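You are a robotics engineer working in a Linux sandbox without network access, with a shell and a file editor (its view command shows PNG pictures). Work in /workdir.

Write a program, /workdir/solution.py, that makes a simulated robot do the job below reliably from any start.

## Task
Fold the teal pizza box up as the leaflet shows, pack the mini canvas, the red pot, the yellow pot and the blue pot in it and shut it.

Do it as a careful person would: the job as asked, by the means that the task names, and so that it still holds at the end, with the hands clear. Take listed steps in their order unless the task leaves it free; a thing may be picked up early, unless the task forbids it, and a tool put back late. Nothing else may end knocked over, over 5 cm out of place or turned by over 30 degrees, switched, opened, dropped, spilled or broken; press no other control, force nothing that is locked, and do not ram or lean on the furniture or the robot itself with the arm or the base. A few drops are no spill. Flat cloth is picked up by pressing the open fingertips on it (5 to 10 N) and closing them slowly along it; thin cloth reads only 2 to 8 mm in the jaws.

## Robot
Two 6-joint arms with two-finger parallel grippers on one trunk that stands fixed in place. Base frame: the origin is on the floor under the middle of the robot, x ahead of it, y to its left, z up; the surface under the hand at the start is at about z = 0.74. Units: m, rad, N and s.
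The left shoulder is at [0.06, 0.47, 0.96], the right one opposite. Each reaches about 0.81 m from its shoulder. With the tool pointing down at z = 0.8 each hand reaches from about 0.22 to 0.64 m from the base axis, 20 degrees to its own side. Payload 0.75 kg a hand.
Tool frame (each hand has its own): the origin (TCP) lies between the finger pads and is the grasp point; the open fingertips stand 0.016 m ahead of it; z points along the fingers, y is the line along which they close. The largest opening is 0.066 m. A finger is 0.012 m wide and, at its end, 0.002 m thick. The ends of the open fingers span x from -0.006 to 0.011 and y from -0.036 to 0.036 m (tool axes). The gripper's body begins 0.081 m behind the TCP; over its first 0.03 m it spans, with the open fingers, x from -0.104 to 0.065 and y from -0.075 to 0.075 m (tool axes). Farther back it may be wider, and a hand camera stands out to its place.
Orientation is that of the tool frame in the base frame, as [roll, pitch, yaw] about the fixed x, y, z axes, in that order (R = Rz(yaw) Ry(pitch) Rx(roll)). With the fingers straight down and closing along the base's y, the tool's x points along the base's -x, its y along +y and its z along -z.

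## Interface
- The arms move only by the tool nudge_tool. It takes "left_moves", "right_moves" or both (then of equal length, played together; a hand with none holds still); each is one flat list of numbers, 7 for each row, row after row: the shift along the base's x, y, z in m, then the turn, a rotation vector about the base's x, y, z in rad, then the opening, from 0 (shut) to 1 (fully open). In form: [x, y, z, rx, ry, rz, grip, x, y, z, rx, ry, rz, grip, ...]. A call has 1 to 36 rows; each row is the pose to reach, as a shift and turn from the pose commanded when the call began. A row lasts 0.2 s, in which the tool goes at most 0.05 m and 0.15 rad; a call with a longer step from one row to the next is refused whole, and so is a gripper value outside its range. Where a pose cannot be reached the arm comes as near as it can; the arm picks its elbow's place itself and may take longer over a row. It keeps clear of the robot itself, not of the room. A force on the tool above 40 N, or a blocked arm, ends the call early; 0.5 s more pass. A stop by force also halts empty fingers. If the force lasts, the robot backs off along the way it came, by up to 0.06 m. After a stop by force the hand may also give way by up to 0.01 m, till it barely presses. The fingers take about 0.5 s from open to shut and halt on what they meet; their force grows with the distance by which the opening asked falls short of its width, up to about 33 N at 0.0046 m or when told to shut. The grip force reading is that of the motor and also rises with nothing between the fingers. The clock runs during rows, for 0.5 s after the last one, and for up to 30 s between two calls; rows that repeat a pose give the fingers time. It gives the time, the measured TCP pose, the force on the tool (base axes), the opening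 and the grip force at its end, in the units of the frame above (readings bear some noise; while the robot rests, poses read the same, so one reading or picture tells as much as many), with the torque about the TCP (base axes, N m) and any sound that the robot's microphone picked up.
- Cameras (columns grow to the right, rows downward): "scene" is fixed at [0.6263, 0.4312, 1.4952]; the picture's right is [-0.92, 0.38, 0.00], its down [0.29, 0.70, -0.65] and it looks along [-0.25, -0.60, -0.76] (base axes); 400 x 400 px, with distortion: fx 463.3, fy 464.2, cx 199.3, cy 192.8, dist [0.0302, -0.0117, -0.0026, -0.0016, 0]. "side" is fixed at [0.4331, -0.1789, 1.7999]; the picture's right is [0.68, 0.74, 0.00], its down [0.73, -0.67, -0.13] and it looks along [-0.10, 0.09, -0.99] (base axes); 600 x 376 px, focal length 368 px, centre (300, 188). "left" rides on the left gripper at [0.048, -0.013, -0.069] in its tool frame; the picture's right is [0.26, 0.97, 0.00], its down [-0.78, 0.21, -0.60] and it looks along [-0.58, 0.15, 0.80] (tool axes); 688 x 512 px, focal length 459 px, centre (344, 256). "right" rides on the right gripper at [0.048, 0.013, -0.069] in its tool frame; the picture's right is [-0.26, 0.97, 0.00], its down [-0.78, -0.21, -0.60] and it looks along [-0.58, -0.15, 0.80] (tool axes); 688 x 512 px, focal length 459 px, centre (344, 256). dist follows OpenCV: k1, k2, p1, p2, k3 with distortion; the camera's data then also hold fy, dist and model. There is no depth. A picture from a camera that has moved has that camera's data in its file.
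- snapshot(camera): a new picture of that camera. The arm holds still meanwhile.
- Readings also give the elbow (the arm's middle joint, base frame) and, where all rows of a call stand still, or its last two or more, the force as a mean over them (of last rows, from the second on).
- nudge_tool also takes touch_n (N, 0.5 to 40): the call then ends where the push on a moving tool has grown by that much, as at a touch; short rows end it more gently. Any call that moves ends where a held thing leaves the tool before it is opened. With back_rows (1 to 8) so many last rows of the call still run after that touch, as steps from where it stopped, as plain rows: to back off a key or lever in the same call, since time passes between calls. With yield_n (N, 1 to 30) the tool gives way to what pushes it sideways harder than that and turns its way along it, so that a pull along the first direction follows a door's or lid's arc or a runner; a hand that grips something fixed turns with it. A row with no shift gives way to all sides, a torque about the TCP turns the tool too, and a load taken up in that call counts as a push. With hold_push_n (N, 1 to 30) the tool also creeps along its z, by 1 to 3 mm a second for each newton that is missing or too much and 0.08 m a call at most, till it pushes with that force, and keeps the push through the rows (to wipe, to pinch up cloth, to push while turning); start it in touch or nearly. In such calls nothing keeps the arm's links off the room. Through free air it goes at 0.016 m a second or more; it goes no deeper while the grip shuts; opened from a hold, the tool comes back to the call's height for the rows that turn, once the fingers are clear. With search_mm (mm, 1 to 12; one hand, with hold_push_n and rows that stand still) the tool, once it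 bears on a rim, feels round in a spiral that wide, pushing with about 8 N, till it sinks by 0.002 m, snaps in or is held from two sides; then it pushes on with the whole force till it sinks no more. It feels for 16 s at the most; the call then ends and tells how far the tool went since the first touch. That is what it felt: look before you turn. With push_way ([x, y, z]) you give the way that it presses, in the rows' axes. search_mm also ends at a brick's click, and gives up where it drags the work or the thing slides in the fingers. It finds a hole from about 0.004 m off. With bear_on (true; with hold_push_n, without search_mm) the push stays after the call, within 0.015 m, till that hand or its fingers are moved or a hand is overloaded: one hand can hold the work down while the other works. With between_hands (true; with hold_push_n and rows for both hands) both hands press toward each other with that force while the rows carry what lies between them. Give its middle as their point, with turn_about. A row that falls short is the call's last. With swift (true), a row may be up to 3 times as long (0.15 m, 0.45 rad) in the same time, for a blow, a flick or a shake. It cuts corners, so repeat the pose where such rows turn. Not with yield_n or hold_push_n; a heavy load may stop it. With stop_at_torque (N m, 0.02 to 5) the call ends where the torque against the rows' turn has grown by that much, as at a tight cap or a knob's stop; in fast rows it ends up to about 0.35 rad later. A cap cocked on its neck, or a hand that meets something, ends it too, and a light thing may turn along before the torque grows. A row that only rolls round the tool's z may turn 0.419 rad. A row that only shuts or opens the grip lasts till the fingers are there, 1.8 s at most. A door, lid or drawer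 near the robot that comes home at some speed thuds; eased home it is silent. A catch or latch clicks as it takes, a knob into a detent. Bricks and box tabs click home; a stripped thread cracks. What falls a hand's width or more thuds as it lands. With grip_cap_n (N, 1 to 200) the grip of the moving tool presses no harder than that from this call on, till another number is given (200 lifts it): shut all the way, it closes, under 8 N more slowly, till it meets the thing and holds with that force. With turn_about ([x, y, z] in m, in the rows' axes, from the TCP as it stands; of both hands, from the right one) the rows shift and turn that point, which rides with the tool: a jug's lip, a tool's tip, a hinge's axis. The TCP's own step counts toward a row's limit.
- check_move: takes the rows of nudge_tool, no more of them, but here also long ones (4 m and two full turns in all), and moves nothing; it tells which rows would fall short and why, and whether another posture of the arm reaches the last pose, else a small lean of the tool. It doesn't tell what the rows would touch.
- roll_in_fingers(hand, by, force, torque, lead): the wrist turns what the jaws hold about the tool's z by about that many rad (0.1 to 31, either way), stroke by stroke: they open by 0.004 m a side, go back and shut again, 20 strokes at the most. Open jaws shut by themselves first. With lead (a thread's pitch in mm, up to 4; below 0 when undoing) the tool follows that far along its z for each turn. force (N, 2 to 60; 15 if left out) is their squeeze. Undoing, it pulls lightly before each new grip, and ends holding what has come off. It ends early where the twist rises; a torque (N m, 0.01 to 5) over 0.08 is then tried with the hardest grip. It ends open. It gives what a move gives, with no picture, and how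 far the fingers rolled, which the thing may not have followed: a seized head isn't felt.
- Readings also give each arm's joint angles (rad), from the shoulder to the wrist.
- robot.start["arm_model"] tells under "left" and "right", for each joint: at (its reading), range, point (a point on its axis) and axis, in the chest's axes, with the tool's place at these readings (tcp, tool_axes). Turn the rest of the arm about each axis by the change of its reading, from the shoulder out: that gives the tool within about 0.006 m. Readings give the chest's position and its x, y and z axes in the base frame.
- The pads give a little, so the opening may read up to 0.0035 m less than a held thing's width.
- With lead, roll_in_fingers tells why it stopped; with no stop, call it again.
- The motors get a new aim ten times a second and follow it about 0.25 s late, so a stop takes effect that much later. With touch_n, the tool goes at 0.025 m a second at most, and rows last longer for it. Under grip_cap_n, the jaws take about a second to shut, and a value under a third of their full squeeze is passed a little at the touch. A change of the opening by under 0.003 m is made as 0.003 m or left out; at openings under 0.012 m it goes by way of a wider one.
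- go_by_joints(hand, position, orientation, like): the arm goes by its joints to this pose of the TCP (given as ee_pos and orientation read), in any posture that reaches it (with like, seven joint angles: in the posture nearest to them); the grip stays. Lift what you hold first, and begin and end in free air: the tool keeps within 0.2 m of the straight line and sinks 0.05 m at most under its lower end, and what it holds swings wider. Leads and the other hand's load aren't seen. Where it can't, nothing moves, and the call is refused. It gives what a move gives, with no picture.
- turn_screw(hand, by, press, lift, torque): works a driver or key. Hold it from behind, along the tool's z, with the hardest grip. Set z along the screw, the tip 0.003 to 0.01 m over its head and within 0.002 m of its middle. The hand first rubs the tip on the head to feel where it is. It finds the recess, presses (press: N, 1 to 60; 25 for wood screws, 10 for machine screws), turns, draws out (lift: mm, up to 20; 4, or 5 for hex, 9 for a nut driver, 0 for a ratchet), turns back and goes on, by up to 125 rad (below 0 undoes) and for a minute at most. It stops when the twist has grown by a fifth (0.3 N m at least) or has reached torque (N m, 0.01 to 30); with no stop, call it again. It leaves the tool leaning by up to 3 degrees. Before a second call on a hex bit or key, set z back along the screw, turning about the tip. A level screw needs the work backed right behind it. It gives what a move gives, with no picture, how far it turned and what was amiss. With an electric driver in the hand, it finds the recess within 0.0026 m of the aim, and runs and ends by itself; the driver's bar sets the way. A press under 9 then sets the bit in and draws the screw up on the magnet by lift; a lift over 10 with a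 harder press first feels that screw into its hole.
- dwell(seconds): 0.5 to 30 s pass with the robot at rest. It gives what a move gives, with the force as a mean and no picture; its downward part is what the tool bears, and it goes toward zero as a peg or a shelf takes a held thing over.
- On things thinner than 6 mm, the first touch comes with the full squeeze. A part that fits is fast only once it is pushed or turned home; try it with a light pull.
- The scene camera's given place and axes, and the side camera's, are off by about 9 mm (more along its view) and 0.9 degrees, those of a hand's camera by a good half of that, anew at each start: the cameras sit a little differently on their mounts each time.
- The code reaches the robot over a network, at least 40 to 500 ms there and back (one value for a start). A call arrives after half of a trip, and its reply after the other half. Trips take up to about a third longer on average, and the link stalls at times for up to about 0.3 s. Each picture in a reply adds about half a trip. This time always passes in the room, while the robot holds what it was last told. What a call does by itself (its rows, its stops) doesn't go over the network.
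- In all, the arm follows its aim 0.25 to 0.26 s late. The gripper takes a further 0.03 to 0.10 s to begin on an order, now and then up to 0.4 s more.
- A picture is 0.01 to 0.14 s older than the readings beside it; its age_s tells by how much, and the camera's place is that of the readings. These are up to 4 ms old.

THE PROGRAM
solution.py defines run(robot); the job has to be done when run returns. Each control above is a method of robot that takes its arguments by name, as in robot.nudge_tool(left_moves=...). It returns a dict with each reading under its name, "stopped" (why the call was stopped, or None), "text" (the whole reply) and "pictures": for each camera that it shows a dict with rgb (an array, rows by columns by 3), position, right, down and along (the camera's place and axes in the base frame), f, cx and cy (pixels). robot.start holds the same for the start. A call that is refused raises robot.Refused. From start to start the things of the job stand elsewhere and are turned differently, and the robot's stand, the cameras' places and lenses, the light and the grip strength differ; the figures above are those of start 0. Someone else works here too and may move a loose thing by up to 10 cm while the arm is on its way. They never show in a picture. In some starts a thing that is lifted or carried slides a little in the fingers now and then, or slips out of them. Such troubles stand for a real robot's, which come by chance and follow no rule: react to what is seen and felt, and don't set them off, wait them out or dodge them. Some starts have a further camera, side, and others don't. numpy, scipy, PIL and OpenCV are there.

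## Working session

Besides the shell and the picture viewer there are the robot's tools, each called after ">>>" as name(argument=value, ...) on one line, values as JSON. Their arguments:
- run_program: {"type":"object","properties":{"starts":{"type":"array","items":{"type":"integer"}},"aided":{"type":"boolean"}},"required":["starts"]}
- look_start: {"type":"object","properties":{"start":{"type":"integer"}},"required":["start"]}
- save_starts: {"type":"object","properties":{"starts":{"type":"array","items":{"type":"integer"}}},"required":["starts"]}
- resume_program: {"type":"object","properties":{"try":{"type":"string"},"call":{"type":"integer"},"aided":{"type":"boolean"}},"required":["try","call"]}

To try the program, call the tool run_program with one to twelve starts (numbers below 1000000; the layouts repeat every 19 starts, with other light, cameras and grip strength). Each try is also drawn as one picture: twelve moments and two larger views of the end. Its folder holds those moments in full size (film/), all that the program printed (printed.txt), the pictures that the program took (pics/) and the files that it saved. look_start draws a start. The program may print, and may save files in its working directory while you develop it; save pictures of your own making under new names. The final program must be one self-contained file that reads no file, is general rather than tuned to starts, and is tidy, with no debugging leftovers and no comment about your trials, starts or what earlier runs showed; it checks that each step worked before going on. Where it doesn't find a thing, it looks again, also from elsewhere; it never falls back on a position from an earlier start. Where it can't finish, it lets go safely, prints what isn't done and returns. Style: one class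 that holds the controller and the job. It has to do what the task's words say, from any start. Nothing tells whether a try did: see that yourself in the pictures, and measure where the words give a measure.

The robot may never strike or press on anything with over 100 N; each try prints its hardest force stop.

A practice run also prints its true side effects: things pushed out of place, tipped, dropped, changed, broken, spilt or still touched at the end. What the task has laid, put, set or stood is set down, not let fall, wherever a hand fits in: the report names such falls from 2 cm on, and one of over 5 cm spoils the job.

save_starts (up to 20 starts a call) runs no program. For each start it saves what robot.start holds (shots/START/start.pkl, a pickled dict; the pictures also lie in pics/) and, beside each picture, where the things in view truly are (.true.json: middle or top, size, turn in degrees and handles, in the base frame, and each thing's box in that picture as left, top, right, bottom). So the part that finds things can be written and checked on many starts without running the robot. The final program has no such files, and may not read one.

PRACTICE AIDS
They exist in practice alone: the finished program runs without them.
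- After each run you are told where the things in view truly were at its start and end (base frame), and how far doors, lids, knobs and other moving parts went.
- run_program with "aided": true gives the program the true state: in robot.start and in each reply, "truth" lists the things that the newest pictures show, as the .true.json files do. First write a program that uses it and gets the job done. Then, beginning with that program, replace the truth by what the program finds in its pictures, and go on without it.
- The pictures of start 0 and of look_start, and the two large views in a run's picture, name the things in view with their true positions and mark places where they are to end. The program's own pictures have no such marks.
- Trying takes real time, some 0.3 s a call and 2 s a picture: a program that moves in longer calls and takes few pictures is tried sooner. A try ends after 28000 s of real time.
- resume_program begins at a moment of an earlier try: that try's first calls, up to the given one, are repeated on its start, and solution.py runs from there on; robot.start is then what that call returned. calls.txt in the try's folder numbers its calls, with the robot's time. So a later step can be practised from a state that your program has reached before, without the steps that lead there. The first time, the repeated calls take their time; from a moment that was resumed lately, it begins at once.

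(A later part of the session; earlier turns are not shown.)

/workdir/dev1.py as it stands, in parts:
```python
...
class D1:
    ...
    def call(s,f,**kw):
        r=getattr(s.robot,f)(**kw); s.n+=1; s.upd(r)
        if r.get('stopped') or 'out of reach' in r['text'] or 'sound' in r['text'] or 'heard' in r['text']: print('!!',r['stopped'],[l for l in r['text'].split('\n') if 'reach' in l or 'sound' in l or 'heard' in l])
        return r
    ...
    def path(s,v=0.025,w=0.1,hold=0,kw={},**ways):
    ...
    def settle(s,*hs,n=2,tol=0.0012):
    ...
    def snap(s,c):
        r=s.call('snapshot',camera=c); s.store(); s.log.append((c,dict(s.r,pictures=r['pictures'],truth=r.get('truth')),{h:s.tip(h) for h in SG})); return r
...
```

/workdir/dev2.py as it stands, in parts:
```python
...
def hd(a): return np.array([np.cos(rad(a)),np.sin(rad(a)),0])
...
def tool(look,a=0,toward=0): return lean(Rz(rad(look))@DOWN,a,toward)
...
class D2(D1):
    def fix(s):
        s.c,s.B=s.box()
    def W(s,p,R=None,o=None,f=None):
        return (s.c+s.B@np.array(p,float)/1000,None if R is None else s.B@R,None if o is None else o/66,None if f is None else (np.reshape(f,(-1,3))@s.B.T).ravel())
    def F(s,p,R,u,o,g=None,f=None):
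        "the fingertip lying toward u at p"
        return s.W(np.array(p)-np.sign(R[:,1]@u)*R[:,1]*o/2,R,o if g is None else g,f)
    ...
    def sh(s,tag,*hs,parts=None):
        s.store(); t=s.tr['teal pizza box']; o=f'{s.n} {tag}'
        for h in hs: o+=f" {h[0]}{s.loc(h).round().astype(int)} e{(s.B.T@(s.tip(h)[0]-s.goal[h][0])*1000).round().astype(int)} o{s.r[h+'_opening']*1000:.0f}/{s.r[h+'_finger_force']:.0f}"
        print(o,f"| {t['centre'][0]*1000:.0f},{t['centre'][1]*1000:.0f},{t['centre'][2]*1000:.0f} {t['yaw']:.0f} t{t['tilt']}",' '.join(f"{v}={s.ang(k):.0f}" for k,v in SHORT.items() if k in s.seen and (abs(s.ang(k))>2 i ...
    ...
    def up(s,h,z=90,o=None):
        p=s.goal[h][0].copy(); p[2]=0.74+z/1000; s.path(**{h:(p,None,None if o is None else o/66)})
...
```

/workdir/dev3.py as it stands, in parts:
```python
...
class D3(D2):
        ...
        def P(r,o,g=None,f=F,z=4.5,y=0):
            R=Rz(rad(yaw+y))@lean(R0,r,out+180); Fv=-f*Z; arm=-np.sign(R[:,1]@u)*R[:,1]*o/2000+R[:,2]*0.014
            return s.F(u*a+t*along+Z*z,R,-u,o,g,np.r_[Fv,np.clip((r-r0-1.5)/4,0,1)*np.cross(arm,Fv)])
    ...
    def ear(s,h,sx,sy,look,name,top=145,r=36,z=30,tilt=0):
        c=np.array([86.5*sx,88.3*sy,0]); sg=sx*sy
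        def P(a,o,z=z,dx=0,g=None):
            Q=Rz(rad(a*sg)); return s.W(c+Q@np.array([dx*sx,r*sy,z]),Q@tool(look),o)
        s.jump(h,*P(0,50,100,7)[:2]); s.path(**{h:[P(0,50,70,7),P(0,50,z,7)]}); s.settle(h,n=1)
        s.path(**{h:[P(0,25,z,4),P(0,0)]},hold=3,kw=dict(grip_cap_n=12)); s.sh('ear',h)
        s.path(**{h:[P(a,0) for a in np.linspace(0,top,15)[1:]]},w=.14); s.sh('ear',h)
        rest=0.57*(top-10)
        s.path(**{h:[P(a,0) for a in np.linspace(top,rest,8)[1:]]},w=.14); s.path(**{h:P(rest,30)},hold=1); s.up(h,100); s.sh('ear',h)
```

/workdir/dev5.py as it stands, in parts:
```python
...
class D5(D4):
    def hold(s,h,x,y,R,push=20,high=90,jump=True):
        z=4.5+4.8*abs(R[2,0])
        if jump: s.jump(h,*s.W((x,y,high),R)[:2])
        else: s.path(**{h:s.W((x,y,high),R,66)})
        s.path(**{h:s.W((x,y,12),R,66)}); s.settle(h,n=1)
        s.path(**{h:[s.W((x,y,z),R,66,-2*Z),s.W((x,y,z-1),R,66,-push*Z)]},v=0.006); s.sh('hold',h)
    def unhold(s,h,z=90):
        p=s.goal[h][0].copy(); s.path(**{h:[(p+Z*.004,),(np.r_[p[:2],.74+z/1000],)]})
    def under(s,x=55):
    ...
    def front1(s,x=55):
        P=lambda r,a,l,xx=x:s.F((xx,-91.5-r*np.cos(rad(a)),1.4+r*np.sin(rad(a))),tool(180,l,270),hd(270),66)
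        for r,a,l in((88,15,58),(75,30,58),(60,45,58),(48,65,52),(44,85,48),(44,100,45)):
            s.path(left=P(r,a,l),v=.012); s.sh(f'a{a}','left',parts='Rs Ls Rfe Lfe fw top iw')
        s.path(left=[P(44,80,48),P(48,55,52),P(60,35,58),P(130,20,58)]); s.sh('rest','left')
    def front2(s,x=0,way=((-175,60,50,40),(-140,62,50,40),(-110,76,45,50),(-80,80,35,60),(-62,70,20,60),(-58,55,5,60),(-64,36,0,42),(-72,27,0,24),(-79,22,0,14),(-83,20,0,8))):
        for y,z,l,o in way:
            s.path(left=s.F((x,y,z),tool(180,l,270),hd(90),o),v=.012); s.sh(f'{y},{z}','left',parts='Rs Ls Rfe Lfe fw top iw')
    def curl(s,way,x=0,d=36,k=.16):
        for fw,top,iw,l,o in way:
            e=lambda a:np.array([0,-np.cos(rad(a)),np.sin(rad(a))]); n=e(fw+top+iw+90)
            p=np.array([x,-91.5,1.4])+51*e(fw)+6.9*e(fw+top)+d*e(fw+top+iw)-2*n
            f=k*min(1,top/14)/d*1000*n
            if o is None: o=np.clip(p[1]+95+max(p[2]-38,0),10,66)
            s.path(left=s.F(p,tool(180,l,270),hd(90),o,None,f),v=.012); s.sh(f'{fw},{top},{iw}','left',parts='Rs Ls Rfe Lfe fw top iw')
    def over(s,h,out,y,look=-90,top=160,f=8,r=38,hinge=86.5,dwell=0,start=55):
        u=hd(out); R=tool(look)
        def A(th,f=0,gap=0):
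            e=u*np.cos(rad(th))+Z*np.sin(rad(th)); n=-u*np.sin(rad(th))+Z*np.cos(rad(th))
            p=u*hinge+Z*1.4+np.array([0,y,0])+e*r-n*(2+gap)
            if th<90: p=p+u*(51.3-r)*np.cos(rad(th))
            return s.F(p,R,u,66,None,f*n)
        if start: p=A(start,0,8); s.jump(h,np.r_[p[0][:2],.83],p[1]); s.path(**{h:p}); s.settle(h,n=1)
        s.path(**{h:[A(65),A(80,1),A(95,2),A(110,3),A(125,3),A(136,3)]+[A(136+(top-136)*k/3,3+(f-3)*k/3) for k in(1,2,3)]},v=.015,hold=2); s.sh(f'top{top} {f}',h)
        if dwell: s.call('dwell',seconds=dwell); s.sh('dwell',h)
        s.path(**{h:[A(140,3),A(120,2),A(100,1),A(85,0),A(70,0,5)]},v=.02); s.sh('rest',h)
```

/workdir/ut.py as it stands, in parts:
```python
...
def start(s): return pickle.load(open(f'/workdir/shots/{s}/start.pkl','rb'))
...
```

>>> resume_program(try="042_start17", call=101, aided=true)

```text
start 17: the program ran to its end; ended at 235 s after 18 calls; force stops 1, the hardest at 40 N; side effects: kit box inner is still touched; picture: runs/044_start17/film.png
truly, at the start (base frame, m): teal pizza box middle [0.408, -0.032, 0.741], turned 177.0 degrees; mini canvas middle [0.551, 0.341, 0.749], turned -136.0 degrees; teal pizza box inside top [0.408, -0.034, 0.743], turned 177.0 degrees; red pot middle [0.433, 0.311, 0.75], turned -96.0 degrees; yellow pot middle [0.379, 0.222, 0.75], turned -60.0 degrees; blue pot middle [0.285, 0.218, 0.75], turned -122.0 degrees; teal pizza box right side middle [0.296, -0.026, 0.741], turned to 0.0 degrees (shut 90.0, open 0.0); teal pizza box right back ear middle [0.289, -0.142, 0.741], turned to 0.0 degrees (shut 90.0, open 0.0); teal pizza box right front ear middle [0.303, 0.091, 0.741], turned to -0.0 degrees (shut 90.0, open 0.0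); teal pizza box back wall middle [0.401, -0.15, 0.741], turned to -0.0 degrees (shut 90.0, open 0.0); teal pizza box front wall middle [0.415, 0.085, 0.741], turned to -0.0 degrees (shut 90.0, open 0.0); teal pizza box wall top middle [0.416, 0.113, 0.741], turned to -0.0 degrees (shut 90.0, open 0.0); teal pizza box inner wall middle [0.418, 0.142, 0.741], turned to 0.0 degrees (shut 90.0, open 0.0); teal pizza box right lid wing middle [0.292, -0.259, 0.741], turned to 0.0 degrees (shut 90.0, open 0.0); teal pizza box left side middle [0.52, -0.039, 0.741], turned to 0.0 degrees (shut 90.0, open 0.0); teal pizza box lid middle [0.394, -0.261, 0.741], turned to 0.0 degrees (shut 90.0, open 0.0)
truly, at the end (base frame, m): teal pizza box middle [0.429, -0.025, 0.742], turned -171.0 degrees; mini canvas middle [0.551, 0.341, 0.749], turned -136.0 degrees; teal pizza box inside top [0.429, -0.026, 0.743], turned -171.0 degrees; yellow pot middle [0.379, 0.222, 0.75], turned -60.0 degrees; blue pot middle [0.285, 0.218, 0.75], turned -122.0 degrees; teal pizza box inner wall middle [0.401, 0.148, 0.741], turned to 0.1 degrees (shut 90.0, open 0.0); teal pizza box wall top middle [0.405, 0.12, 0.741], turned to -0.0 degrees (shut 90.0, open 0.0); teal pizza box front wall middle [0.41, 0.091, 0.742], turned to -0.0 degrees (shut 90.0, open 0.0); teal pizza box right side middle [0.336, -0.04, 0.766], turned to 73.3 degrees (shut 90.0, open 0.0); teal pizza box left front ear middle [0.501, 0.106, 0.766], turned to -5.1 degrees (shut 90.0, open 0.0); teal pizza box right front ear middle [0.311, 0.075, 0.764], turned to -12.8 degrees (shut 90.0, open 0.0); teal pizza box right back ear middle [0.348, -0.155, 0.764], turned to -13.0 degrees (shut 90.0, open 0.0); teal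 pizza box back wall middle [0.447, -0.14, 0.741], turned to 0.0 degrees (shut 90.0, open 0.0); teal pizza box left side middle [0.517, -0.01, 0.767], turned to 81.9 degrees (shut 90.0, open 0.0); teal pizza box right lid wing middle [0.365, -0.271, 0.742], turned to 0.7 degrees (shut 90.0, open 0.0); teal pizza box left back ear middle [0.539, -0.125, 0.766], turned to -5.4 degrees (shut 90.0, open 0.0)
truly, parts that move: teal pizza box right side turns from 90 (shut) to 0 (open) degrees: 0 at the start, 0 to 148.3 on the way, 73.3 at the end; teal pizza box right back ear turns from 90 (shut) to 0 (open) degrees: 0 at the start, -27.7 to 0.1 on the way, -13 at the end; teal pizza box right front ear turns from 90 (shut) to 0 (open) degrees: -0 at the start, -27.3 to -0 on the way, -12.8 at the end; teal pizza box back wall turns from 90 (shut) to 0 (open) degrees: -0 at the start, -0 to 0.3 on the way, 0 at the end; teal pizza box front wall turns from 90 (shut) to 0 (open) degrees: -0 at the start, -0 to -0 on the way, -0 at the end; teal pizza box wall top turns from 90 (shut) to 0 (open) degrees: -0 at the start, -0.5 to -0 on the way, -0 at the end; teal pizza box inner wall turns from 90 (shut) to 0 (open) degrees: 0 at the start, 0 to 0.5 on the way, 0.1 at the end; teal pizza box right lid wing turns from 90 (shut) to 0 (open) degrees: 0 at the start, 0 to 0.8 on the way, 0.7 at the end
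105 top150 6 r[25 30 26] e[-1  1  4] o66/0 | 390,-36,741 178 t0 Rs=141 Ls=82 Rfe=-7 Lfe=-5 Rbe=-7 Lbe=-5
106 rest r[83 29 34] e[ 1 -1 -1] o66/0 | 390,-35,742 178 t0 Rs=75 Ls=82 Lfe=-5 Lbe=-5
107 top150 6 r[25 33 27] e[-1  2  5] o66/0 | 390,-35,741 178 t0 Rs=141 Ls=82 Rfe=-8 Lfe=-5 Rbe=-8 Lbe=-5
108 dwell r[22 33 23] e[-6  2  1] o66/0 | 391,-35,741 178 t0 Rs=148 Ls=82 Rfe=-27 Lfe=-5 Rbe=-28 Lbe=-5
109 rest r[85 29 35] e[ 1 -1  0] o66/0 | 392,-35,742 178 t0 Rs=88 Ls=82 Rfe=-13 Lfe=-5 Rbe=-13 Lbe=-5
110 top155 12 r[22 35 24] e[-9  3  5] o66/0 | 396,-34,741 179 t0 Rs=148 Ls=82 Rfe=-24 Lfe=-5 Rbe=-24 Lbe=-5
111 rest r[89 29 35] e[ 0 -1  0] o66/0 | 396,-34,742 179 t0 Rs=88 Ls=82 Rfe=-12 Lfe=-5 Rbe=-13 Lbe=-5
112 top160 16 r[23 36 23] e[-9  4  7] o66/0 | 397,-34,741 180 t0 Rs=148 Ls=82 Rfe=-26 Lfe=-5 Rbe=-26 Lbe=-5
113 rest r[91 28 34] e[ 1 -1  0] o66/0 | 397,-33,742 180 t0 Rs=88 Ls=82 Rfe=-13 Lfe=-5 Rbe=-13 Lbe=-5
!! stopped in row 15 (right hand): the force on the tool passed its limit at 40 N (the readings are from after the stop); the commanded pose is now the measured one []
114 top165 20 r[22 37 24] e[-8  4 11] o66/0 | 397,-33,741 180 t0 Rs=147 Ls=82 Rfe=-27 Lfe=-5 Rbe=-28 Lbe=-5
115 rest r[91 30 31] e[ 0  1 -4] o66/0 | 398,-33,741 180 t0 Rs=88 Ls=82 Rfe=-13 Lfe=-5 Rbe=-13 Lbe=-5
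116 top172 24 r[57 60  3] e[-28  26  -6] o66/0 | 438,-22,741 -168 t0 Rs=90 Ls=82 Rfe=-13 Lfe=-5 Rbe=-13 Lbe=-5
117 rest r[124  20  33] e[-3  1 -2] o66/0 | 429,-24,741 -171 t0 Rs=74 Ls=82 Rfe=-13 Lfe=-5 Rbe=-13 Lbe=-5
```

```bash
cd /workdir; python3 - <<'E'
s=open('/workdir/dev5.py').read()
s=s.replace("[A(65),A(80,1),A(95,2),A(110,3),A(125,3),A(136,3)]+[A(136+(top-136)*k/3,3+(f-3)*k/3) for k in(1,2,3)]","[A(x,np.interp(x,[65,110,min(136,top-1),top],[0,3,3,f])) for x in np.linspace(65,top,8)]")
s=s.replace("if dwell: s.call('dwell',seconds=dwell); s.sh('dwell',h)","for i in range(0,dwell,30): s.call('dwell',seconds=min(30,dwell-i)); s.sh('dwell',h)")
s=s.replace("[A(140,3),A(120,2),A(100,1),A(85,0),A(70,0,5)]","[A(x,np.interp(x,[85,125],[0,3])) for x in np.linspace(top,85,5)[1:]]+[A(70,0,5)]")
open('/workdir/dev5.py','w').write(s)
E
cat > solution.py <<'E'
import sys; sys.path.insert(0,'/workdir')
from dev5 import *
def run(robot):
    s=D5(robot,(42,101)); s.fix()
    s.over('right',0,30,top=124,f=3)
    for d in (5,15,30,60): s.over('right',0,30,top=124,f=3,dwell=d,start=0)
    s.call('dwell',seconds=30); s.sh('free','right')
E
```

```text
(no output)
```

>>> resume_program(try="042_start17", call=101, aided=true)

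```text
start 17: the program ran to its end; ended at 344 s after 19 calls; force stops 0; side effects: kit box inner is still touched; picture: runs/045_start17/film.png
truly, at the start (base frame, m): teal pizza box middle [0.408, -0.032, 0.741], turned 177.0 degrees; mini canvas middle [0.551, 0.341, 0.749], turned -136.0 degrees; teal pizza box inside top [0.408, -0.034, 0.743], turned 177.0 degrees; red pot middle [0.433, 0.311, 0.75], turned -96.0 degrees; yellow pot middle [0.379, 0.222, 0.75], turned -60.0 degrees; blue pot middle [0.285, 0.218, 0.75], turned -122.0 degrees; teal pizza box right side middle [0.296, -0.026, 0.741], turned to 0.0 degrees (shut 90.0, open 0.0); teal pizza box right back ear middle [0.289, -0.142, 0.741], turned to 0.0 degrees (shut 90.0, open 0.0); teal pizza box right front ear middle [0.303, 0.091, 0.741], turned to -0.0 degrees (shut 90.0, open 0.0); teal pizza box back wall middle [0.401, -0.15, 0.741], turned to -0.0 degrees (shut 90.0, open 0.0); teal pizza box front wall middle [0.415, 0.085, 0.741], turned to -0.0 degrees (shut 90.0, open 0.0); teal pizza box wall top middle [0.416, 0.113, 0.741], turned to -0.0 degrees (shut 90.0, open 0.0); teal pizza box inner wall middle [0.418, 0.142, 0.741], turned to 0.0 degrees (shut 90.0, open 0.0); teal pizza box right lid wing middle [0.292, -0.259, 0.741], turned to 0.0 degrees (shut 90.0, open 0.0); teal pizza box left side middle [0.52, -0.039, 0.741], turned to 0.0 degrees (shut 90.0, open 0.0); teal pizza box lid middle [0.394, -0.261, 0.741], turned to 0.0 degrees (shut 90.0, open 0.0)
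truly, at the end (base frame, m): teal pizza box middle [0.393, -0.035, 0.742], turned 179.0 degrees; mini canvas middle [0.551, 0.341, 0.749], turned -136.0 degrees; teal pizza box inside top [0.393, -0.037, 0.743], turned 179.0 degrees; blue pot middle [0.285, 0.218, 0.75], turned -122.0 degrees; teal pizza box inner wall middle [0.397, 0.14, 0.741], turned to 0.4 degrees (shut 90.0, open 0.0); teal pizza box wall top middle [0.396, 0.111, 0.741], turned to -0.3 degrees (shut 90.0, open 0.0); teal pizza box right side middle [0.3, -0.033, 0.766], turned to 75.0 degrees (shut 90.0, open 0.0); teal pizza box front wall middle [0.396, 0.082, 0.742], turned to -0.0 degrees (shut 90.0, open 0.0); teal pizza box right back ear middle [0.297, -0.149, 0.766], turned to 0.1 degrees (shut 90.0, open 0.0); teal pizza box left front ear middle [0.488, 0.08, 0.766], turned to -5.0 degrees (shut 90.0, open 0.0); teal pizza box right front ear middle [0.303, 0.085, 0.766], turned to -0.0 degrees (shut 90.0, open 0.0); teal pizza box back wall middle [0.39, -0.152, 0.742], turned to 0.0 degrees (shut 90.0, open 0.0); teal pizza box left side middle [0.483, -0.037, 0.767], turned to 82.2 degrees (shut 90.0, open 0.0); teal pizza box left back ear middle [0.483, -0.154, 0.766], turned to -5.3 degrees (shut 90.0, open 0.0); teal pizza box right lid wing middle [0.286, -0.265, 0.742], turned to 0.7 degrees (shut 90.0, open 0.0); teal pizza box lid middle [0.388, -0.264, 0.742], turned to -0.0 degrees (shut 90.0, open 0.0)
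truly, parts that move: teal pizza box right side turns from 90 (shut) to 0 (open) degrees: 0 at the start, 0 to 126.7 on the way, 75 at the end; teal pizza box right back ear turns from 90 (shut) to 0 (open) degrees: 0 at the start, 0 to 0.1 on the way, 0.1 at the end; teal pizza box right front ear turns from 90 (shut) to 0 (open) degrees: -0 at the start, -0 to -0 on the way, -0 at the end; teal pizza box back wall turns from 90 (shut) to 0 (open) degrees: -0 at the start, -0 to -0 on the way, 0 at the end; teal pizza box front wall turns from 90 (shut) to 0 (open) degrees: -0 at the start, -0.1 to -0 on the way, -0 at the end; teal pizza box wall top turns from 90 (shut) to 0 (open) degrees: -0 at the start, -0.3 to -0 on the way, -0.3 at the end; teal pizza box inner wall turns from 90 (shut) to 0 (open) degrees: 0 at the start, 0 to 0.4 on the way, 0.4 at the end; teal pizza box right lid wing turns from 90 (shut) to 0 (open) degrees: 0 at the start, 0 to 0.8 on the way, 0.7 at the end
105 top124 3 r[33 32 34] e[-4  2  0] o66/0 | 389,-36,742 177 t0 Rs=124 Ls=82 Lfe=-5 Lbe=-5
106 rest r[82 30 34] e[ 1  0 -1] o66/0 | 389,-36,742 177 t0 Rs=68 Ls=82 Lfe=-5 Lbe=-5
107 top124 3 r[32 32 34] e[-5  2  0] o66/0 | 389,-36,742 177 t0 Rs=125 Ls=82 Lfe=-5 Lbe=-5
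108 dwell r[32 32 34] e[-5  2  0] o66/0 | 389,-36,742 178 t0 Rs=126 Ls=82 Lfe=-5 Lbe=-5
109 rest r[82 28 34] e[1 0 0] o66/0 | 389,-36,742 178 t0 Rs=74 Ls=82 Lfe=-5 Lbe=-5
110 top124 3 r[33 32 34] e[-5  2  0] o66/0 | 389,-36,742 178 t0 Rs=125 Ls=82 Lfe=-5 Lbe=-5
111 dwell r[31 32 34] e[-7  2  0] o66/0 | 390,-36,742 178 t0 Rs=126 Ls=82 Lfe=-5 Lbe=-5
112 rest r[83 27 34] e[ 0 -2 -1] o66/0 | 390,-36,742 178 t0 Rs=75 Ls=82 Lfe=-5 Lbe=-5
113 top124 3 r[34 32 34] e[-5  2  0] o66/0 | 390,-36,742 178 t0 Rs=124 Ls=82 Lfe=-5 Lbe=-5
114 dwell r[32 33 34] e[-9  2  0] o66/0 | 392,-35,742 178 t0 Rs=126 Ls=82 Lfe=-5 Lbe=-5
115 rest r[85 29 34] e[ 1 -1 -1] o66/0 | 392,-35,742 178 t0 Rs=75 Ls=82 Lfe=-5 Lbe=-5
116 top124 3 r[34 34 35] e[-6  3  1] o66/0 | 392,-35,742 178 t0 Rs=123 Ls=82 Lfe=-5 Lbe=-5
117 dwell r[32 33 35] e[-9  2  1] o66/0 | 392,-35,742 179 t0 Rs=126 Ls=82 Lfe=-5 Lbe=-5
118 dwell r[32 33 34] e[-10   2   0] o66/0 | 393,-35,742 179 t0 Rs=127 Ls=82 Lfe=-5 Lbe=-5
119 rest r[87 28 34] e[ 1 -1  0] o66/0 | 393,-35,742 179 t0 Rs=75 Ls=82 Lfe=-5 Lbe=-5
120 free r[88 28 36] e[2 0 1] o66/0 | 393,-35,742 179 t0 Rs=75 Ls=82 Lfe=-5 Lbe=-5
```

```bash
cd /workdir
python3 - <<'E'
s=open('/workdir/dev3.py').read()
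s=s.replace("w=.14); s.sh('ear',h)\n        rest=0.57*(top-10)","w=.14); s.call('dwell',seconds=7); s.sh('ear',h)\n        rest=0.6*top")
s=s.replace("P(0,50,100,7)[:2]); s.path(**{h:[P(0,50,70,7),P(0,50,z,7)]})","P(-10,50,100,2)[:2]); s.path(**{h:[P(-10,50,70,2),P(-10,50,z,2)]})").replace("[P(0,25,z,4),P(0,0)],hold=3","[P(-10,25,z,2),P(-10,0)],hold=3").replace("[P(0,25,z,4),P(0,0)]},hold=3,kw=dict(grip_cap_n=12)); s.sh('ear',h)","[P(-10,25,z,2),P(-10,0)]},hold=4,kw=dict(grip_cap_n=12))")
open('/workdir/dev3.py','w').write(s)
s=open('/workdir/dev5.py').read()
s=s.replace("s.sh(f'{fw},{top},{iw}','left',parts='Rs Ls Rfe Lfe fw top iw')","s.sh(f'{fw},{top},{iw}','left',parts='Rs Ls Rfe Lfe fw top iw'); s.snap('side' if 'side' in s.robot.start['pictures'] else 'scene') if 0 else 0")
s=s.replace("s.path(left=P(r,a,l),v=.012); s.sh(f'a{a}','left',parts='Rs Ls Rfe Lfe fw top iw')","s.path(left=P(r,a,l),v=.012)\n        s.call('dwell',seconds=4); s.sh('up','left')").replace("(44,100,45)","(44,93,45)")
open('/workdir/dev5.py','w').write(s)
E
cat > solution.py <<'E'
import sys; sys.path.insert(0,'/workdir')
from dev5 import *
def run(robot):
    s=D5(robot,(42,101)); s.fix()
    s.over('right',0,30,top=152,f=7,dwell=10); s.up('right'); s.over('right',180,30,top=152,f=7,dwell=10,start=75); s.up('right'); s.unhold('left',120); s.fix()
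    s.hold('right',0,120,tool(-90,30,90))
    s.ear('left',1,-1,-90,'',top=150,r=42,z=33); s.ear('left',-1,-1,90,'',top=150,r=42,z=33)
    s.path(left=s.W((0,-230,120),None,66)); s.unhold('right'); s.fix()
    s.under()
    s.fix(); s.hold('right',0,55,tool(-90,30,90),jump=False); s.fix()
    s.front1(); s.path(left=s.F((0,-200,60),tool(180,50,270),hd(90),40))
    s.curl(((52,0,0,50,40),(70,5,4,50,50),(85,15,10,45,60),(90,40,12,30,66),(90,75,12,15,66),(90,90,35,5,None),(90,90,60,0,None),(90,90,78,0,None))); s.snap('right')
    s.front2(way=((-83,17,0,8),)); s.snap('right')
    s.path(left=s.F((0,-75,20),tool(180),hd(90),30),hold=2); s.sh('open','left')
E
```

```text
(no output)
```

>>> resume_program(try="042_start17", call=101, aided=true)

```text
start 17: the program ran to its end; ended at 335 s after 75 calls; force stops 0; side effects: kit box is still touched; picture: runs/046_start17/film.png
truly, at the start (base frame, m): teal pizza box middle [0.408, -0.032, 0.741], turned 177.0 degrees; mini canvas middle [0.551, 0.341, 0.749], turned -136.0 degrees; teal pizza box inside top [0.408, -0.034, 0.743], turned 177.0 degrees; red pot middle [0.433, 0.311, 0.75], turned -96.0 degrees; yellow pot middle [0.379, 0.222, 0.75], turned -60.0 degrees; blue pot middle [0.285, 0.218, 0.75], turned -122.0 degrees; teal pizza box right side middle [0.296, -0.026, 0.741], turned to 0.0 degrees (shut 90.0, open 0.0); teal pizza box right back ear middle [0.289, -0.142, 0.741], turned to 0.0 degrees (shut 90.0, open 0.0); teal pizza box right front ear middle [0.303, 0.091, 0.741], turned to -0.0 degrees (shut 90.0, open 0.0); teal pizza box back wall middle [0.401, -0.15, 0.741], turned to -0.0 degrees (shut 90.0, open 0.0); teal pizza box front wall middle [0.415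, 0.085, 0.741], turned to -0.0 degrees (shut 90.0, open 0.0); teal pizza box wall top middle [0.416, 0.113, 0.741], turned to -0.0 degrees (shut 90.0, open 0.0); teal pizza box inner wall middle [0.418, 0.142, 0.741], turned to 0.0 degrees (shut 90.0, open 0.0); teal pizza box right lid wing middle [0.292, -0.259, 0.741], turned to 0.0 degrees (shut 90.0, open 0.0); teal pizza box left side middle [0.52, -0.039, 0.741], turned to 0.0 degrees (shut 90.0, open 0.0); teal pizza box lid middle [0.394, -0.261, 0.741], turned to 0.0 degrees (shut 90.0, open 0.0)
truly, at the end (base frame, m): teal pizza box middle [0.384, -0.033, 0.741], turned 177.0 degrees; mini canvas middle [0.551, 0.341, 0.749], turned -136.0 degrees; teal pizza box inside top [0.384, -0.035, 0.743], turned 177.0 degrees; blue pot middle [0.285, 0.218, 0.75], turned -122.0 degrees; teal pizza box front wall middle [0.388, 0.058, 0.767], turned to 89.6 degrees (shut 90.0, open 0.0); teal pizza box inner wall middle [0.388, 0.05, 0.77], turned to 106.4 degrees (shut 90.0, open 0.0); teal pizza box wall top middle [0.388, 0.055, 0.794], turned to 69.8 degrees (shut 90.0, open 0.0); teal pizza box left front ear middle [0.446, 0.052, 0.768], turned to 89.6 degrees (shut 90.0, open 0.0); teal pizza box right front ear middle [0.33, 0.058, 0.768], turned to 89.6 degrees (shut 90.0, open 0.0); teal pizza box back wall middle [0.378, -0.15, 0.742], turned to 0.2 degrees (shut 90.0, open 0.0); teal pizza box right side middle [0.297, -0.029, 0.767], turned to 88.9 degrees (shut 90.0, open 0.0); teal pizza box left side middle [0.471, -0.037, 0.767], turned to 88.7 degrees (shut 90.0, open 0.0); teal pizza box right back ear middle [0.286, -0.145, 0.767], turned to -12.1 degrees (shut 90.0, open 0.0); teal pizza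 box left back ear middle [0.471, -0.154, 0.767], turned to -10.7 degrees (shut 90.0, open 0.0); teal pizza box lid middle [0.373, -0.262, 0.742], turned to -0.2 degrees (shut 90.0, open 0.0); teal pizza box right lid wing middle [0.271, -0.261, 0.742], turned to 0.7 degrees (shut 90.0, open 0.0)
truly, parts that move: teal pizza box right side turns from 90 (shut) to 0 (open) degrees: 0 at the start, 0 to 147.9 on the way, 88.9 at the end; teal pizza box right back ear turns from 90 (shut) to 0 (open) degrees: 0 at the start, -27.8 to 0.1 on the way, -12.1 at the end; teal pizza box right front ear turns from 90 (shut) to 0 (open) degrees: -0 at the start, -27.8 to 149.7 on the way, 89.6 at the end; teal pizza box back wall turns from 90 (shut) to 0 (open) degrees: -0 at the start, -0.2 to 1.8 on the way, 0.2 at the end; teal pizza box front wall turns from 90 (shut) to 0 (open) degrees: -0 at the start, -0 to 90.6 on the way, 89.6 at the end; teal pizza box wall top turns from 90 (shut) to 0 (open) degrees: -0 at the start, -0.5 to 84.1 on the way, 69.8 at the end; teal pizza box inner wall turns from 90 (shut) to 0 (open) degrees: 0 at the start, 0 to 106.4 on the way, 106.4 at the end; teal pizza box right lid wing turns from 90 (shut) to 0 (open) degrees: 0 at the start, 0 to 0.8 on the way, 0.7 at the end
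 177 t0 Rs=88 Ls=88 Rfe=-12 Lfe=-11 Rbe=-12 Lbe=-11
120 hold r[  1 120   6] e[1 0 0] o66/0 | 385,-35,741 177 t0 Rs=88 Ls=87 Rbe=-12 Lbe=-11
126 ear l[ 65 -50  34] e[-1  2  1] o2/13 | 385,-35,742 177 t0 Rs=88 Rfe=150 Rbe=-12 Lbe=-11
129 ear l[ 43 -89 100] e[-1 -1  0] o30/0 | 385,-35,741 177 t0 Rs=88 Rfe=88 Rbe=-12 Lbe=-11
135 ear l[-67 -50  32] e[-1  1 -1] o2/13 | 385,-34,742 177 t0 Ls=90 Rfe=88 Lfe=149 Rbe=-12 Lbe=-11
138 ear l[-44 -87 100] e[1 0 0] o30/0 | 385,-34,741 177 t0 Ls=88 Rfe=88 Lfe=88 Rbe=-12 Lbe=-11
144 clamp r[ 86 -20  25] e[0 0 0] o2/19 | 383,-34,741 177 t0 Rs=90 Ls=88 Rfe=88 Lfe=88 Rbe=-12 Lbe=-11
148 pre l[  54 -212   35] e[0 1 0] o66/0 | 384,-34,741 177 t0 Rs=90 Ls=88 Rfe=88 Lfe=88 Rbe=-12 Lbe=-11
149 lift r[ 86 -21  49] e[ 0  0 -1] o2/19 | 383,-35,755 177 t6 Rs=84 Ls=87 Rfe=88 Lfe=88 Rbe=-12 Lbe=-11
150 under l[  55 -165   35] e[2 1 1] o66/0 | 383,-35,755 177 t6 Rs=84 Ls=87 Rfe=88 Lfe=88 Rbe=-12 Lbe=-11
151 down r[ 89 -16  99] e[ 0  2 -1] o50/0 | 384,-32,746 177 t3 Rs=84 Ls=87 Rfe=88 Lfe=88 Rbe=-12 Lbe=-11
155 hold r[ 1 53  6] e[ 1 -1  1] o65/0 | 384,-33,741 177 t0 Rs=84 Ls=87 Rfe=88 Lfe=88 Rbe=-12 Lbe=-11 fw=6 top=3 iw=2
162 up l[ 51 -70  68] e[-4 -3  0] o66/0 | 384,-35,741 177 t0 Rs=84 Ls=87 Rfe=90 Lfe=90 Rbe=-12 Lbe=-11 fw=89
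163 rest l[  56 -197   74] e[1 1 0] o66/0 | 384,-35,741 177 t0 Rs=84 Ls=87 Rfe=88 Lfe=88 Rbe=-12 Lbe=-11 fw=48
165 52,0,0 l[   1 -166   59] e[1 0 0] o40/0 | 384,-35,741 177 t0 Rs=84 Ls=87 Rfe=88 Lfe=88 fw=52 top=1 iw=1
166 70,5,4 l[   4 -133   73] e[4 4 1] o50/0 | 384,-35,741 177 t0 Rs=84 Ls=87 Rfe=88 Lfe=88 fw=75 top=2 iw=2
167 85,15,10 l[  9 -98  75] e[ 9 10  2] o60/0 | 384,-35,741 177 t0 Rs=84 Ls=87 Rfe=91 Lfe=90 fw=90 top=13 iw=11
168 90,40,12 l[  9 -84  64] e[ 9  7 -1] o66/0 | 384,-35,741 177 t0 Rs=84 Ls=87 Rfe=93 Lfe=92 fw=91 top=42 iw=14
169 90,75,12 l[  7 -79  48] e[ 7  3 -1] o66/0 | 384,-35,741 177 t0 Rs=87 Ls=88 Rfe=96 Lfe=91 fw=89 top=76 iw=13
170 90,90,35 l[  0 -80  33] e[ 0 -3  1] o41/1 | 384,-35,741 177 t0 Rs=90 Ls=90 Rfe=89 Lfe=89 fw=84 top=66 iw=66
171 90,90,60 l[ -3 -89  21] e[-3 -7 -1] o30/2 | 384,-35,741 177 t0 Rs=90 Ls=90 Rfe=90 Lfe=90 fw=89 top=84 iw=81
172 90,90,78 l[ -2 -85  21] e[-2  1  3] o22/5 | 384,-34,741 177 t0 Rs=90 Ls=90 Rfe=90 Lfe=90 fw=89 top=83 iw=82
174 -83,17 l[ -2 -85  23] e[-2  2  6] o11/20 | 384,-33,741 177 t0 Rs=89 Ls=89 Rfe=90 Lfe=90 fw=90 top=70 iw=105
176 open l[  0 -89  20] e[0 1 0] o30/0 | 384,-33,741 177 t0 Rs=89 Ls=89 Rfe=90 Lfe=90 Rbe=-12 Lbe=-11 fw=90 top=70 iw=106
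```

```bash
cd /workdir; grep -n "!!" runs/046*/printed.txt; tail -5 runs/046*/calls.txt | cut -c1-300; cat > solution.py <<'E'
import sys; sys.path.insert(0,'/workdir')
from dev5 import *
def run(robot):
    s=D5(robot,(46,171)); s.fix()
    for way in ((-72,19,0,22),(-76,17,0,18),(-79,15,0,15),(-81,13,0,12)):
        s.front2(way=(way,)); print([l for l in s.r['text'].split('\n') if not l.startswith(('left','right','chest','clock'))][:3], [k for k in s.r if not k.startswith(('left','right','chest'))])
    s.path(left=s.F((0,-70,20),tool(180),hd(90),36),hold=2); s.sh('open','left')
    s.up('left',80); s.sh('up','left'); R=tool(90,0,0)
    s.path(left=s.W((0,-87,70),tool(180),0)); s.snap('left'); s.path(left=s.W((0,-87,58),tool(180),0)); s.settle('left')
    for f in (3,8,14,20):
        s.path(left=s.W((0,-87,53),tool(180),0,-f*Z),hold=2); s.sh(f'f{f}','left',parts='fw top iw')
    s.up('left',100); s.sh('up','left'); s.snap('right'); s.snap('left')
E
```

```text
172 332.7 s nudge_tool
173 332.8 s snapshot
174 333.9 s nudge_tool
175 334.0 s snapshot
176 335.2 s nudge_tool
```

>>> resume_program(try="046_start17", call=171, aided=true)

```text
start 17: the program ran to its end; ended at 350 s after 18 calls; force stops 0; side effects: kit box is still touched; picture: runs/047_start17/film.png
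truly, at the start (base frame, m): teal pizza box middle [0.408, -0.032, 0.741], turned 177.0 degrees; mini canvas middle [0.551, 0.341, 0.749], turned -136.0 degrees; teal pizza box inside top [0.408, -0.034, 0.743], turned 177.0 degrees; red pot middle [0.433, 0.311, 0.75], turned -96.0 degrees; yellow pot middle [0.379, 0.222, 0.75], turned -60.0 degrees; blue pot middle [0.285, 0.218, 0.75], turned -122.0 degrees; teal pizza box right side middle [0.296, -0.026, 0.741], turned to 0.0 degrees (shut 90.0, open 0.0); teal pizza box right back ear middle [0.289, -0.142, 0.741], turned to 0.0 degrees (shut 90.0, open 0.0); teal pizza box right front ear middle [0.303, 0.091, 0.741], turned to -0.0 degrees (shut 90.0, open 0.0); teal pizza box back wall middle [0.401, -0.15, 0.741], turned to -0.0 degrees (shut 90.0, open 0.0); teal pizza box front wall middle [0.415, 0.085, 0.741], turned to -0.0 degrees (shut 90.0, open 0.0); teal pizza box wall top middle [0.416, 0.113, 0.741], turned to -0.0 degrees (shut 90.0, open 0.0); teal pizza box inner wall middle [0.418, 0.142, 0.741], turned to 0.0 degrees (shut 90.0, open 0.0); teal pizza box right lid wing middle [0.292, -0.259, 0.741], turned to 0.0 degrees (shut 90.0, open 0.0); teal pizza box left side middle [0.52, -0.039, 0.741], turned to 0.0 degrees (shut 90.0, open 0.0); teal pizza box lid middle [0.394, -0.261, 0.741], turned to 0.0 degrees (shut 90.0, open 0.0)
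truly, at the end (base frame, m): teal pizza box middle [0.384, -0.035, 0.741], turned 177.0 degrees; mini canvas middle [0.551, 0.341, 0.749], turned -136.0 degrees; teal pizza box inside top [0.384, -0.036, 0.743], turned 177.0 degrees; yellow pot middle [0.389, 0.209, 0.75], turned -35.0 degrees; blue pot middle [0.285, 0.218, 0.75], turned -122.0 degrees; teal pizza box inner wall middle [0.39, 0.071, 0.801], turned to 50.3 degrees (shut 90.0, open 0.0); teal pizza box back wall middle [0.378, -0.152, 0.742], turned to 0.3 degrees (shut 90.0, open 0.0); teal pizza box wall top middle [0.391, 0.091, 0.782], turned to 45.5 degrees (shut 90.0, open 0.0); teal pizza box front wall middle [0.39, 0.074, 0.76], turned to 47.2 degrees (shut 90.0, open 0.0); teal pizza box right side middle [0.297, -0.03, 0.767], turned to 87.9 degrees (shut 90.0, open 0.0); teal pizza box left front ear middle [0.447, 0.052, 0.768], turned to 86.4 degrees (shut 90.0, open 0.0); teal pizza box left side middle [0.472, -0.039, 0.767], turned to 87.5 degrees (shut 90.0, open 0.0); teal pizza box right front ear middle [0.331, 0.058, 0.768], turned to 86.3 degrees (shut 90.0, open 0.0); teal pizza box right back ear middle [0.285, -0.146, 0.767], turned to -12.0 degrees (shut 90.0, open 0.0); teal pizza box left back ear middle [0.471, -0.156, 0.767], turned to -10.7 degrees (shut 90.0, open 0.0); teal pizza box lid middle [0.372, -0.264, 0.742], turned to -0.3 degrees (shut 90.0, open 0.0)
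truly, parts that move: teal pizza box right side turns from 90 (shut) to 0 (open) degrees: 0 at the start, 0 to 147.9 on the way, 87.9 at the end; teal pizza box right back ear turns from 90 (shut) to 0 (open) degrees: 0 at the start, -27.8 to 0.1 on the way, -12 at the end; teal pizza box right front ear turns from 90 (shut) to 0 (open) degrees: -0 at the start, -27.8 to 149.7 on the way, 86.3 at the end; teal pizza box back wall turns from 90 (shut) to 0 (open) degrees: -0 at the start, -0.2 to 1.8 on the way, 0.3 at the end; teal pizza box front wall turns from 90 (shut) to 0 (open) degrees: -0 at the start, -0 to 90.6 on the way, 47.2 at the end; teal pizza box wall top turns from 90 (shut) to 0 (open) degrees: -0 at the start, -0.5 to 84.7 on the way, 45.5 at the end; teal pizza box inner wall turns from 90 (shut) to 0 (open) degrees: 0 at the start, 0 to 97.9 on the way, 50.3 at the end; teal pizza box right lid wing turns from 90 (shut) to 0 (open) degrees: 0 at the start, 0 to 0.8 on the way, 0.7 at the end
172 -72,19 l[  0 -82  18] e[ 0  1 -1] o22/1 | 384,-35,741 177 t0 Rs=90 Ls=90 Rfe=90 Lfe=90 fw=88 top=84 iw=78
[] ['stopped', 'text', 'clock', 'truth', 'pictures']
173 -76,17 l[  0 -82  19] e[0 3 2] o19/4 | 384,-35,741 177 t0 Rs=89 Ls=89 Rfe=90 Lfe=90 fw=89 top=85 iw=80
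[] ['stopped', 'text', 'clock', 'truth', 'pictures']
174 -79,15 l[  0 -84  19] e[0 3 4] o17/14 | 384,-35,741 177 t0 Rs=89 Ls=89 Rfe=90 Lfe=90 fw=89 top=82 iw=85
[] ['stopped', 'text', 'clock', 'truth', 'pictures']
175 -81,13 l[ -1 -85  18] e[-1  2  5] o14/14 | 384,-35,741 177 t0 Rs=88 Ls=88 Rfe=90 Lfe=90 fw=90 top=73 iw=98
[] ['stopped', 'text', 'clock', 'truth', 'pictures']
176 open l[  1 -86  20] e[1 2 0] o36/2 | 384,-35,741 177 t0 Rs=88 Ls=88 Rfe=89 Lfe=89 Rbe=-12 Lbe=-11 fw=88 top=72 iw=85
177 up l[  0 -88  80] e[0 0 0] o36/0 | 384,-35,741 177 t0 Rs=88 Ls=88 Rfe=88 Lfe=88 Rbe=-12 Lbe=-11 fw=51 top=46 iw=50
183 f3 l[ -1 -86  56] e[-1  1  3] o0/23 | 384,-35,741 177 t0 fw=48 top=57 iw=64
184 f8 l[ -1 -86  54] e[-1  1  1] o0/23 | 384,-35,741 177 t0 fw=47 top=58 iw=65
185 f14 l[ -1 -86  54] e[-1  1  1] o0/23 | 384,-35,741 177 t0 fw=47 top=58 iw=65
186 f20 l[ -1 -87  54] e[-1  0  1] o0/23 | 384,-35,741 177 t0 fw=47 top=57 iw=65
187 up l[  1 -86  99] e[ 1  1 -1] o0/24 | 384,-35,741 177 t0 Rs=88 Ls=88 Rfe=86 Lfe=86 Rbe=-12 Lbe=-11 fw=47 top=46 iw=50
```

```bash
cd /workdir; cat > solution.py <<'E'
import sys; sys.path.insert(0,'/workdir')
from dev5 import *
def run(robot):
    s=D5(robot,(46,176)); s.fix()
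    s.up('left',80); s.sh('up','left')
    s.path(left=s.W((0,-87,70),tool(180),0)); s.path(left=s.W((0,-87,60),tool(180),0)); s.settle('left')
    for f in (2,6,12,20):
        s.path(left=s.W((0,-87,54),tool(180),0,-f*Z),hold=2); s.sh(f'f{f}','left',parts='fw top iw'); print([l for l in s.r['text'].split('\n') if not l.startswith(('left','right','chest','clock'))][:3])
    s.up('left',100); s.sh('up','left'); s.unhold('right',120); s.snap('right'); s.sh('free')
E
```

```text
(no output)
```

>>> resume_program(try="046_start17", call=176, aided=true)

```text
start 17: the program ran to its end; ended at 350 s after 12 calls; force stops 0; side effects: none; picture: runs/048_start17/film.png
truly, at the start (base frame, m): teal pizza box middle [0.408, -0.032, 0.741], turned 177.0 degrees; mini canvas middle [0.551, 0.341, 0.749], turned -136.0 degrees; teal pizza box inside top [0.408, -0.034, 0.743], turned 177.0 degrees; red pot middle [0.433, 0.311, 0.75], turned -96.0 degrees; yellow pot middle [0.379, 0.222, 0.75], turned -60.0 degrees; blue pot middle [0.285, 0.218, 0.75], turned -122.0 degrees; teal pizza box right side middle [0.296, -0.026, 0.741], turned to 0.0 degrees (shut 90.0, open 0.0); teal pizza box right back ear middle [0.289, -0.142, 0.741], turned to 0.0 degrees (shut 90.0, open 0.0); teal pizza box right front ear middle [0.303, 0.091, 0.741], turned to -0.0 degrees (shut 90.0, open 0.0); teal pizza box back wall middle [0.401, -0.15, 0.741], turned to -0.0 degrees (shut 90.0, open 0.0); teal pizza box front wall middle [0.415, 0.085, 0.741], turned to -0.0 degrees (shut 90.0, open 0.0); teal pizza box wall top middle [0.416, 0.113, 0.741], turned to -0.0 degrees (shut 90.0, open 0.0); teal pizza box inner wall middle [0.418, 0.142, 0.741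], turned to 0.0 degrees (shut 90.0, open 0.0); teal pizza box right lid wing middle [0.292, -0.259, 0.741], turned to 0.0 degrees (shut 90.0, open 0.0); teal pizza box left side middle [0.52, -0.039, 0.741], turned to 0.0 degrees (shut 90.0, open 0.0); teal pizza box lid middle [0.394, -0.261, 0.741], turned to 0.0 degrees (shut 90.0, open 0.0)
truly, at the end (base frame, m): teal pizza box middle [0.383, -0.033, 0.741], turned 177.0 degrees; mini canvas middle [0.551, 0.341, 0.749], turned -136.0 degrees; teal pizza box inside top [0.383, -0.035, 0.743], turned 177.0 degrees; red pot middle [0.433, 0.311, 0.75], turned -96.0 degrees; yellow pot middle [0.389, 0.209, 0.75], turned -35.0 degrees; blue pot middle [0.285, 0.218, 0.75], turned -122.0 degrees; teal pizza box wall top middle [0.387, 0.055, 0.794], turned to 69.9 degrees (shut 90.0, open 0.0); teal pizza box inner wall middle [0.387, 0.05, 0.77], turned to 105.7 degrees (shut 90.0, open 0.0); teal pizza box front wall middle [0.387, 0.058, 0.767], turned to 89.6 degrees (shut 90.0, open 0.0); teal pizza box left front ear middle [0.445, 0.052, 0.768], turned to 89.6 degrees (shut 90.0, open 0.0); teal pizza box right front ear middle [0.33, 0.058, 0.768], turned to 89.6 degrees (shut 90.0, open 0.0); teal pizza box back wall middle [0.378, -0.151, 0.742], turned to 0.0 degrees (shut 90.0, open 0.0); teal pizza box right side middle [0.296, -0.029, 0.767], turned to 88.8 degrees (shut 90.0, open 0.0); teal pizza box left side middle [0.47, -0.037, 0.767], turned to 88.6 degrees (shut 90.0, open 0.0); teal pizza box right back ear middle [0.285, -0.145, 0.767], turned to -12.0 degrees (shut 90.0, open 0.0); teal pizza box left back ear middle [0.47, -0.154, 0.767], turned to -10.7 degrees (shut 90.0, open 0.0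)
truly, parts that move: teal pizza box right side turns from 90 (shut) to 0 (open) degrees: 0 at the start, 0 to 89.8 on the way, 88.8 at the end; teal pizza box right back ear turns from 90 (shut) to 0 (open) degrees: 0 at the start, -12.1 to 0 on the way, -12 at the end; teal pizza box right front ear turns from 90 (shut) to 0 (open) degrees: -0 at the start, -0 to 89.6 on the way, 89.6 at the end; teal pizza box back wall turns from 90 (shut) to 0 (open) degrees: -0 at the start, -0 to 0.3 on the way, 0 at the end; teal pizza box front wall turns from 90 (shut) to 0 (open) degrees: -0 at the start, -0 to 89.8 on the way, 89.6 at the end; teal pizza box wall top turns from 90 (shut) to 0 (open) degrees: -0 at the start, -0 to 84.1 on the way, 69.9 at the end; teal pizza box inner wall turns from 90 (shut) to 0 (open) degrees: 0 at the start, 0 to 106.4 on the way, 105.7 at the end; teal pizza box right lid wing turns from 90 (shut) to 0 (open) degrees: 0 at the start, 0 to 0 on the way, 0 at the end
177 up l[  0 -90  78] e[ 0  0 -2] o30/0 | 384,-33,741 177 t0 Rs=89 Ls=89 Rfe=90 Lfe=90 Rbe=-12 Lbe=-11 fw=90 top=70 iw=106
182 f2 l[  0 -86  56] e[0 1 2] o0/23 | 384,-33,741 177 t0 fw=90 top=70 iw=106
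[]
183 f6 l[  1 -87  56] e[1 0 2] o0/24 | 384,-33,741 177 t0 fw=90 top=70 iw=106
[]
184 f12 l[  0 -87  55] e[0 0 1] o0/24 | 384,-33,741 177 t0 fw=90 top=70 iw=106
[]
185 f20 l[  0 -88  55] e[ 0 -1  1] o0/23 | 384,-33,741 177 t0 fw=90 top=70 iw=106
[]
186 up l[  0 -88  99] e[ 0 -1 -1] o0/23 | 384,-33,741 177 t0 Rs=89 Ls=89 Rfe=90 Lfe=90 Rbe=-12 Lbe=-11 fw=90 top=70 iw=106
188 free | 383,-33,741 177 t0 Rs=89 Ls=89 Rfe=90 Lfe=90 Rbe=-12 Lbe=-11 fw=90 top=70 iw=106
```

```bash
cd /workdir; cat > solution.py <<'E'
import sys; sys.path.insert(0,'/workdir')
from dev5 import *
def run(robot):
    s=D5(robot,(46,171)); s.fix()
    def st(tag): s.sh(tag,'left',parts='fw top iw'); x=[l for l in s.r['text'].split('\n') if not l.startswith(('left','right','chest','clock'))]; x and print(x)
    P=lambda y,z,o,g=None,f=None,l=0:s.F((0,y,z),tool(180,l,90),hd(90),o,g,f)
    s.path(left=P(-60,22,44)); s.path(left=P(-58,7,44)); s.settle('left',n=1); st('low')
    s.path(left=P(-70,7,26),hold=1); st('26')
    s.path(left=P(-76,8,18,14),hold=1); st('18')
    s.path(left=P(-81,9,12,0),hold=3,kw=dict(grip_cap_n=200)); st('shut')
    s.path(left=P(-81,9,12,0,(0,-5,3)),hold=1); st('f5')
    s.path(left=P(-81,9,12,0,(0,-10,5),3),hold=1); st('f10')
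    s.path(left=P(-81,9,12,0)); st('f0')
    s.path(left=P(-73,9,30),hold=2); st('open'); s.up('left',80); st('up')
    s.path(left=s.W((0,-87,70),tool(180),0)); s.path(left=s.W((0,-87,60),tool(180),0))
    for f in (4,15):
        s.path(left=s.W((0,-87,54),tool(180),0,-f*Z),hold=2); st(f'f{f}')
    s.up('left',100); st('up')
E
```

```text
(no output)
```

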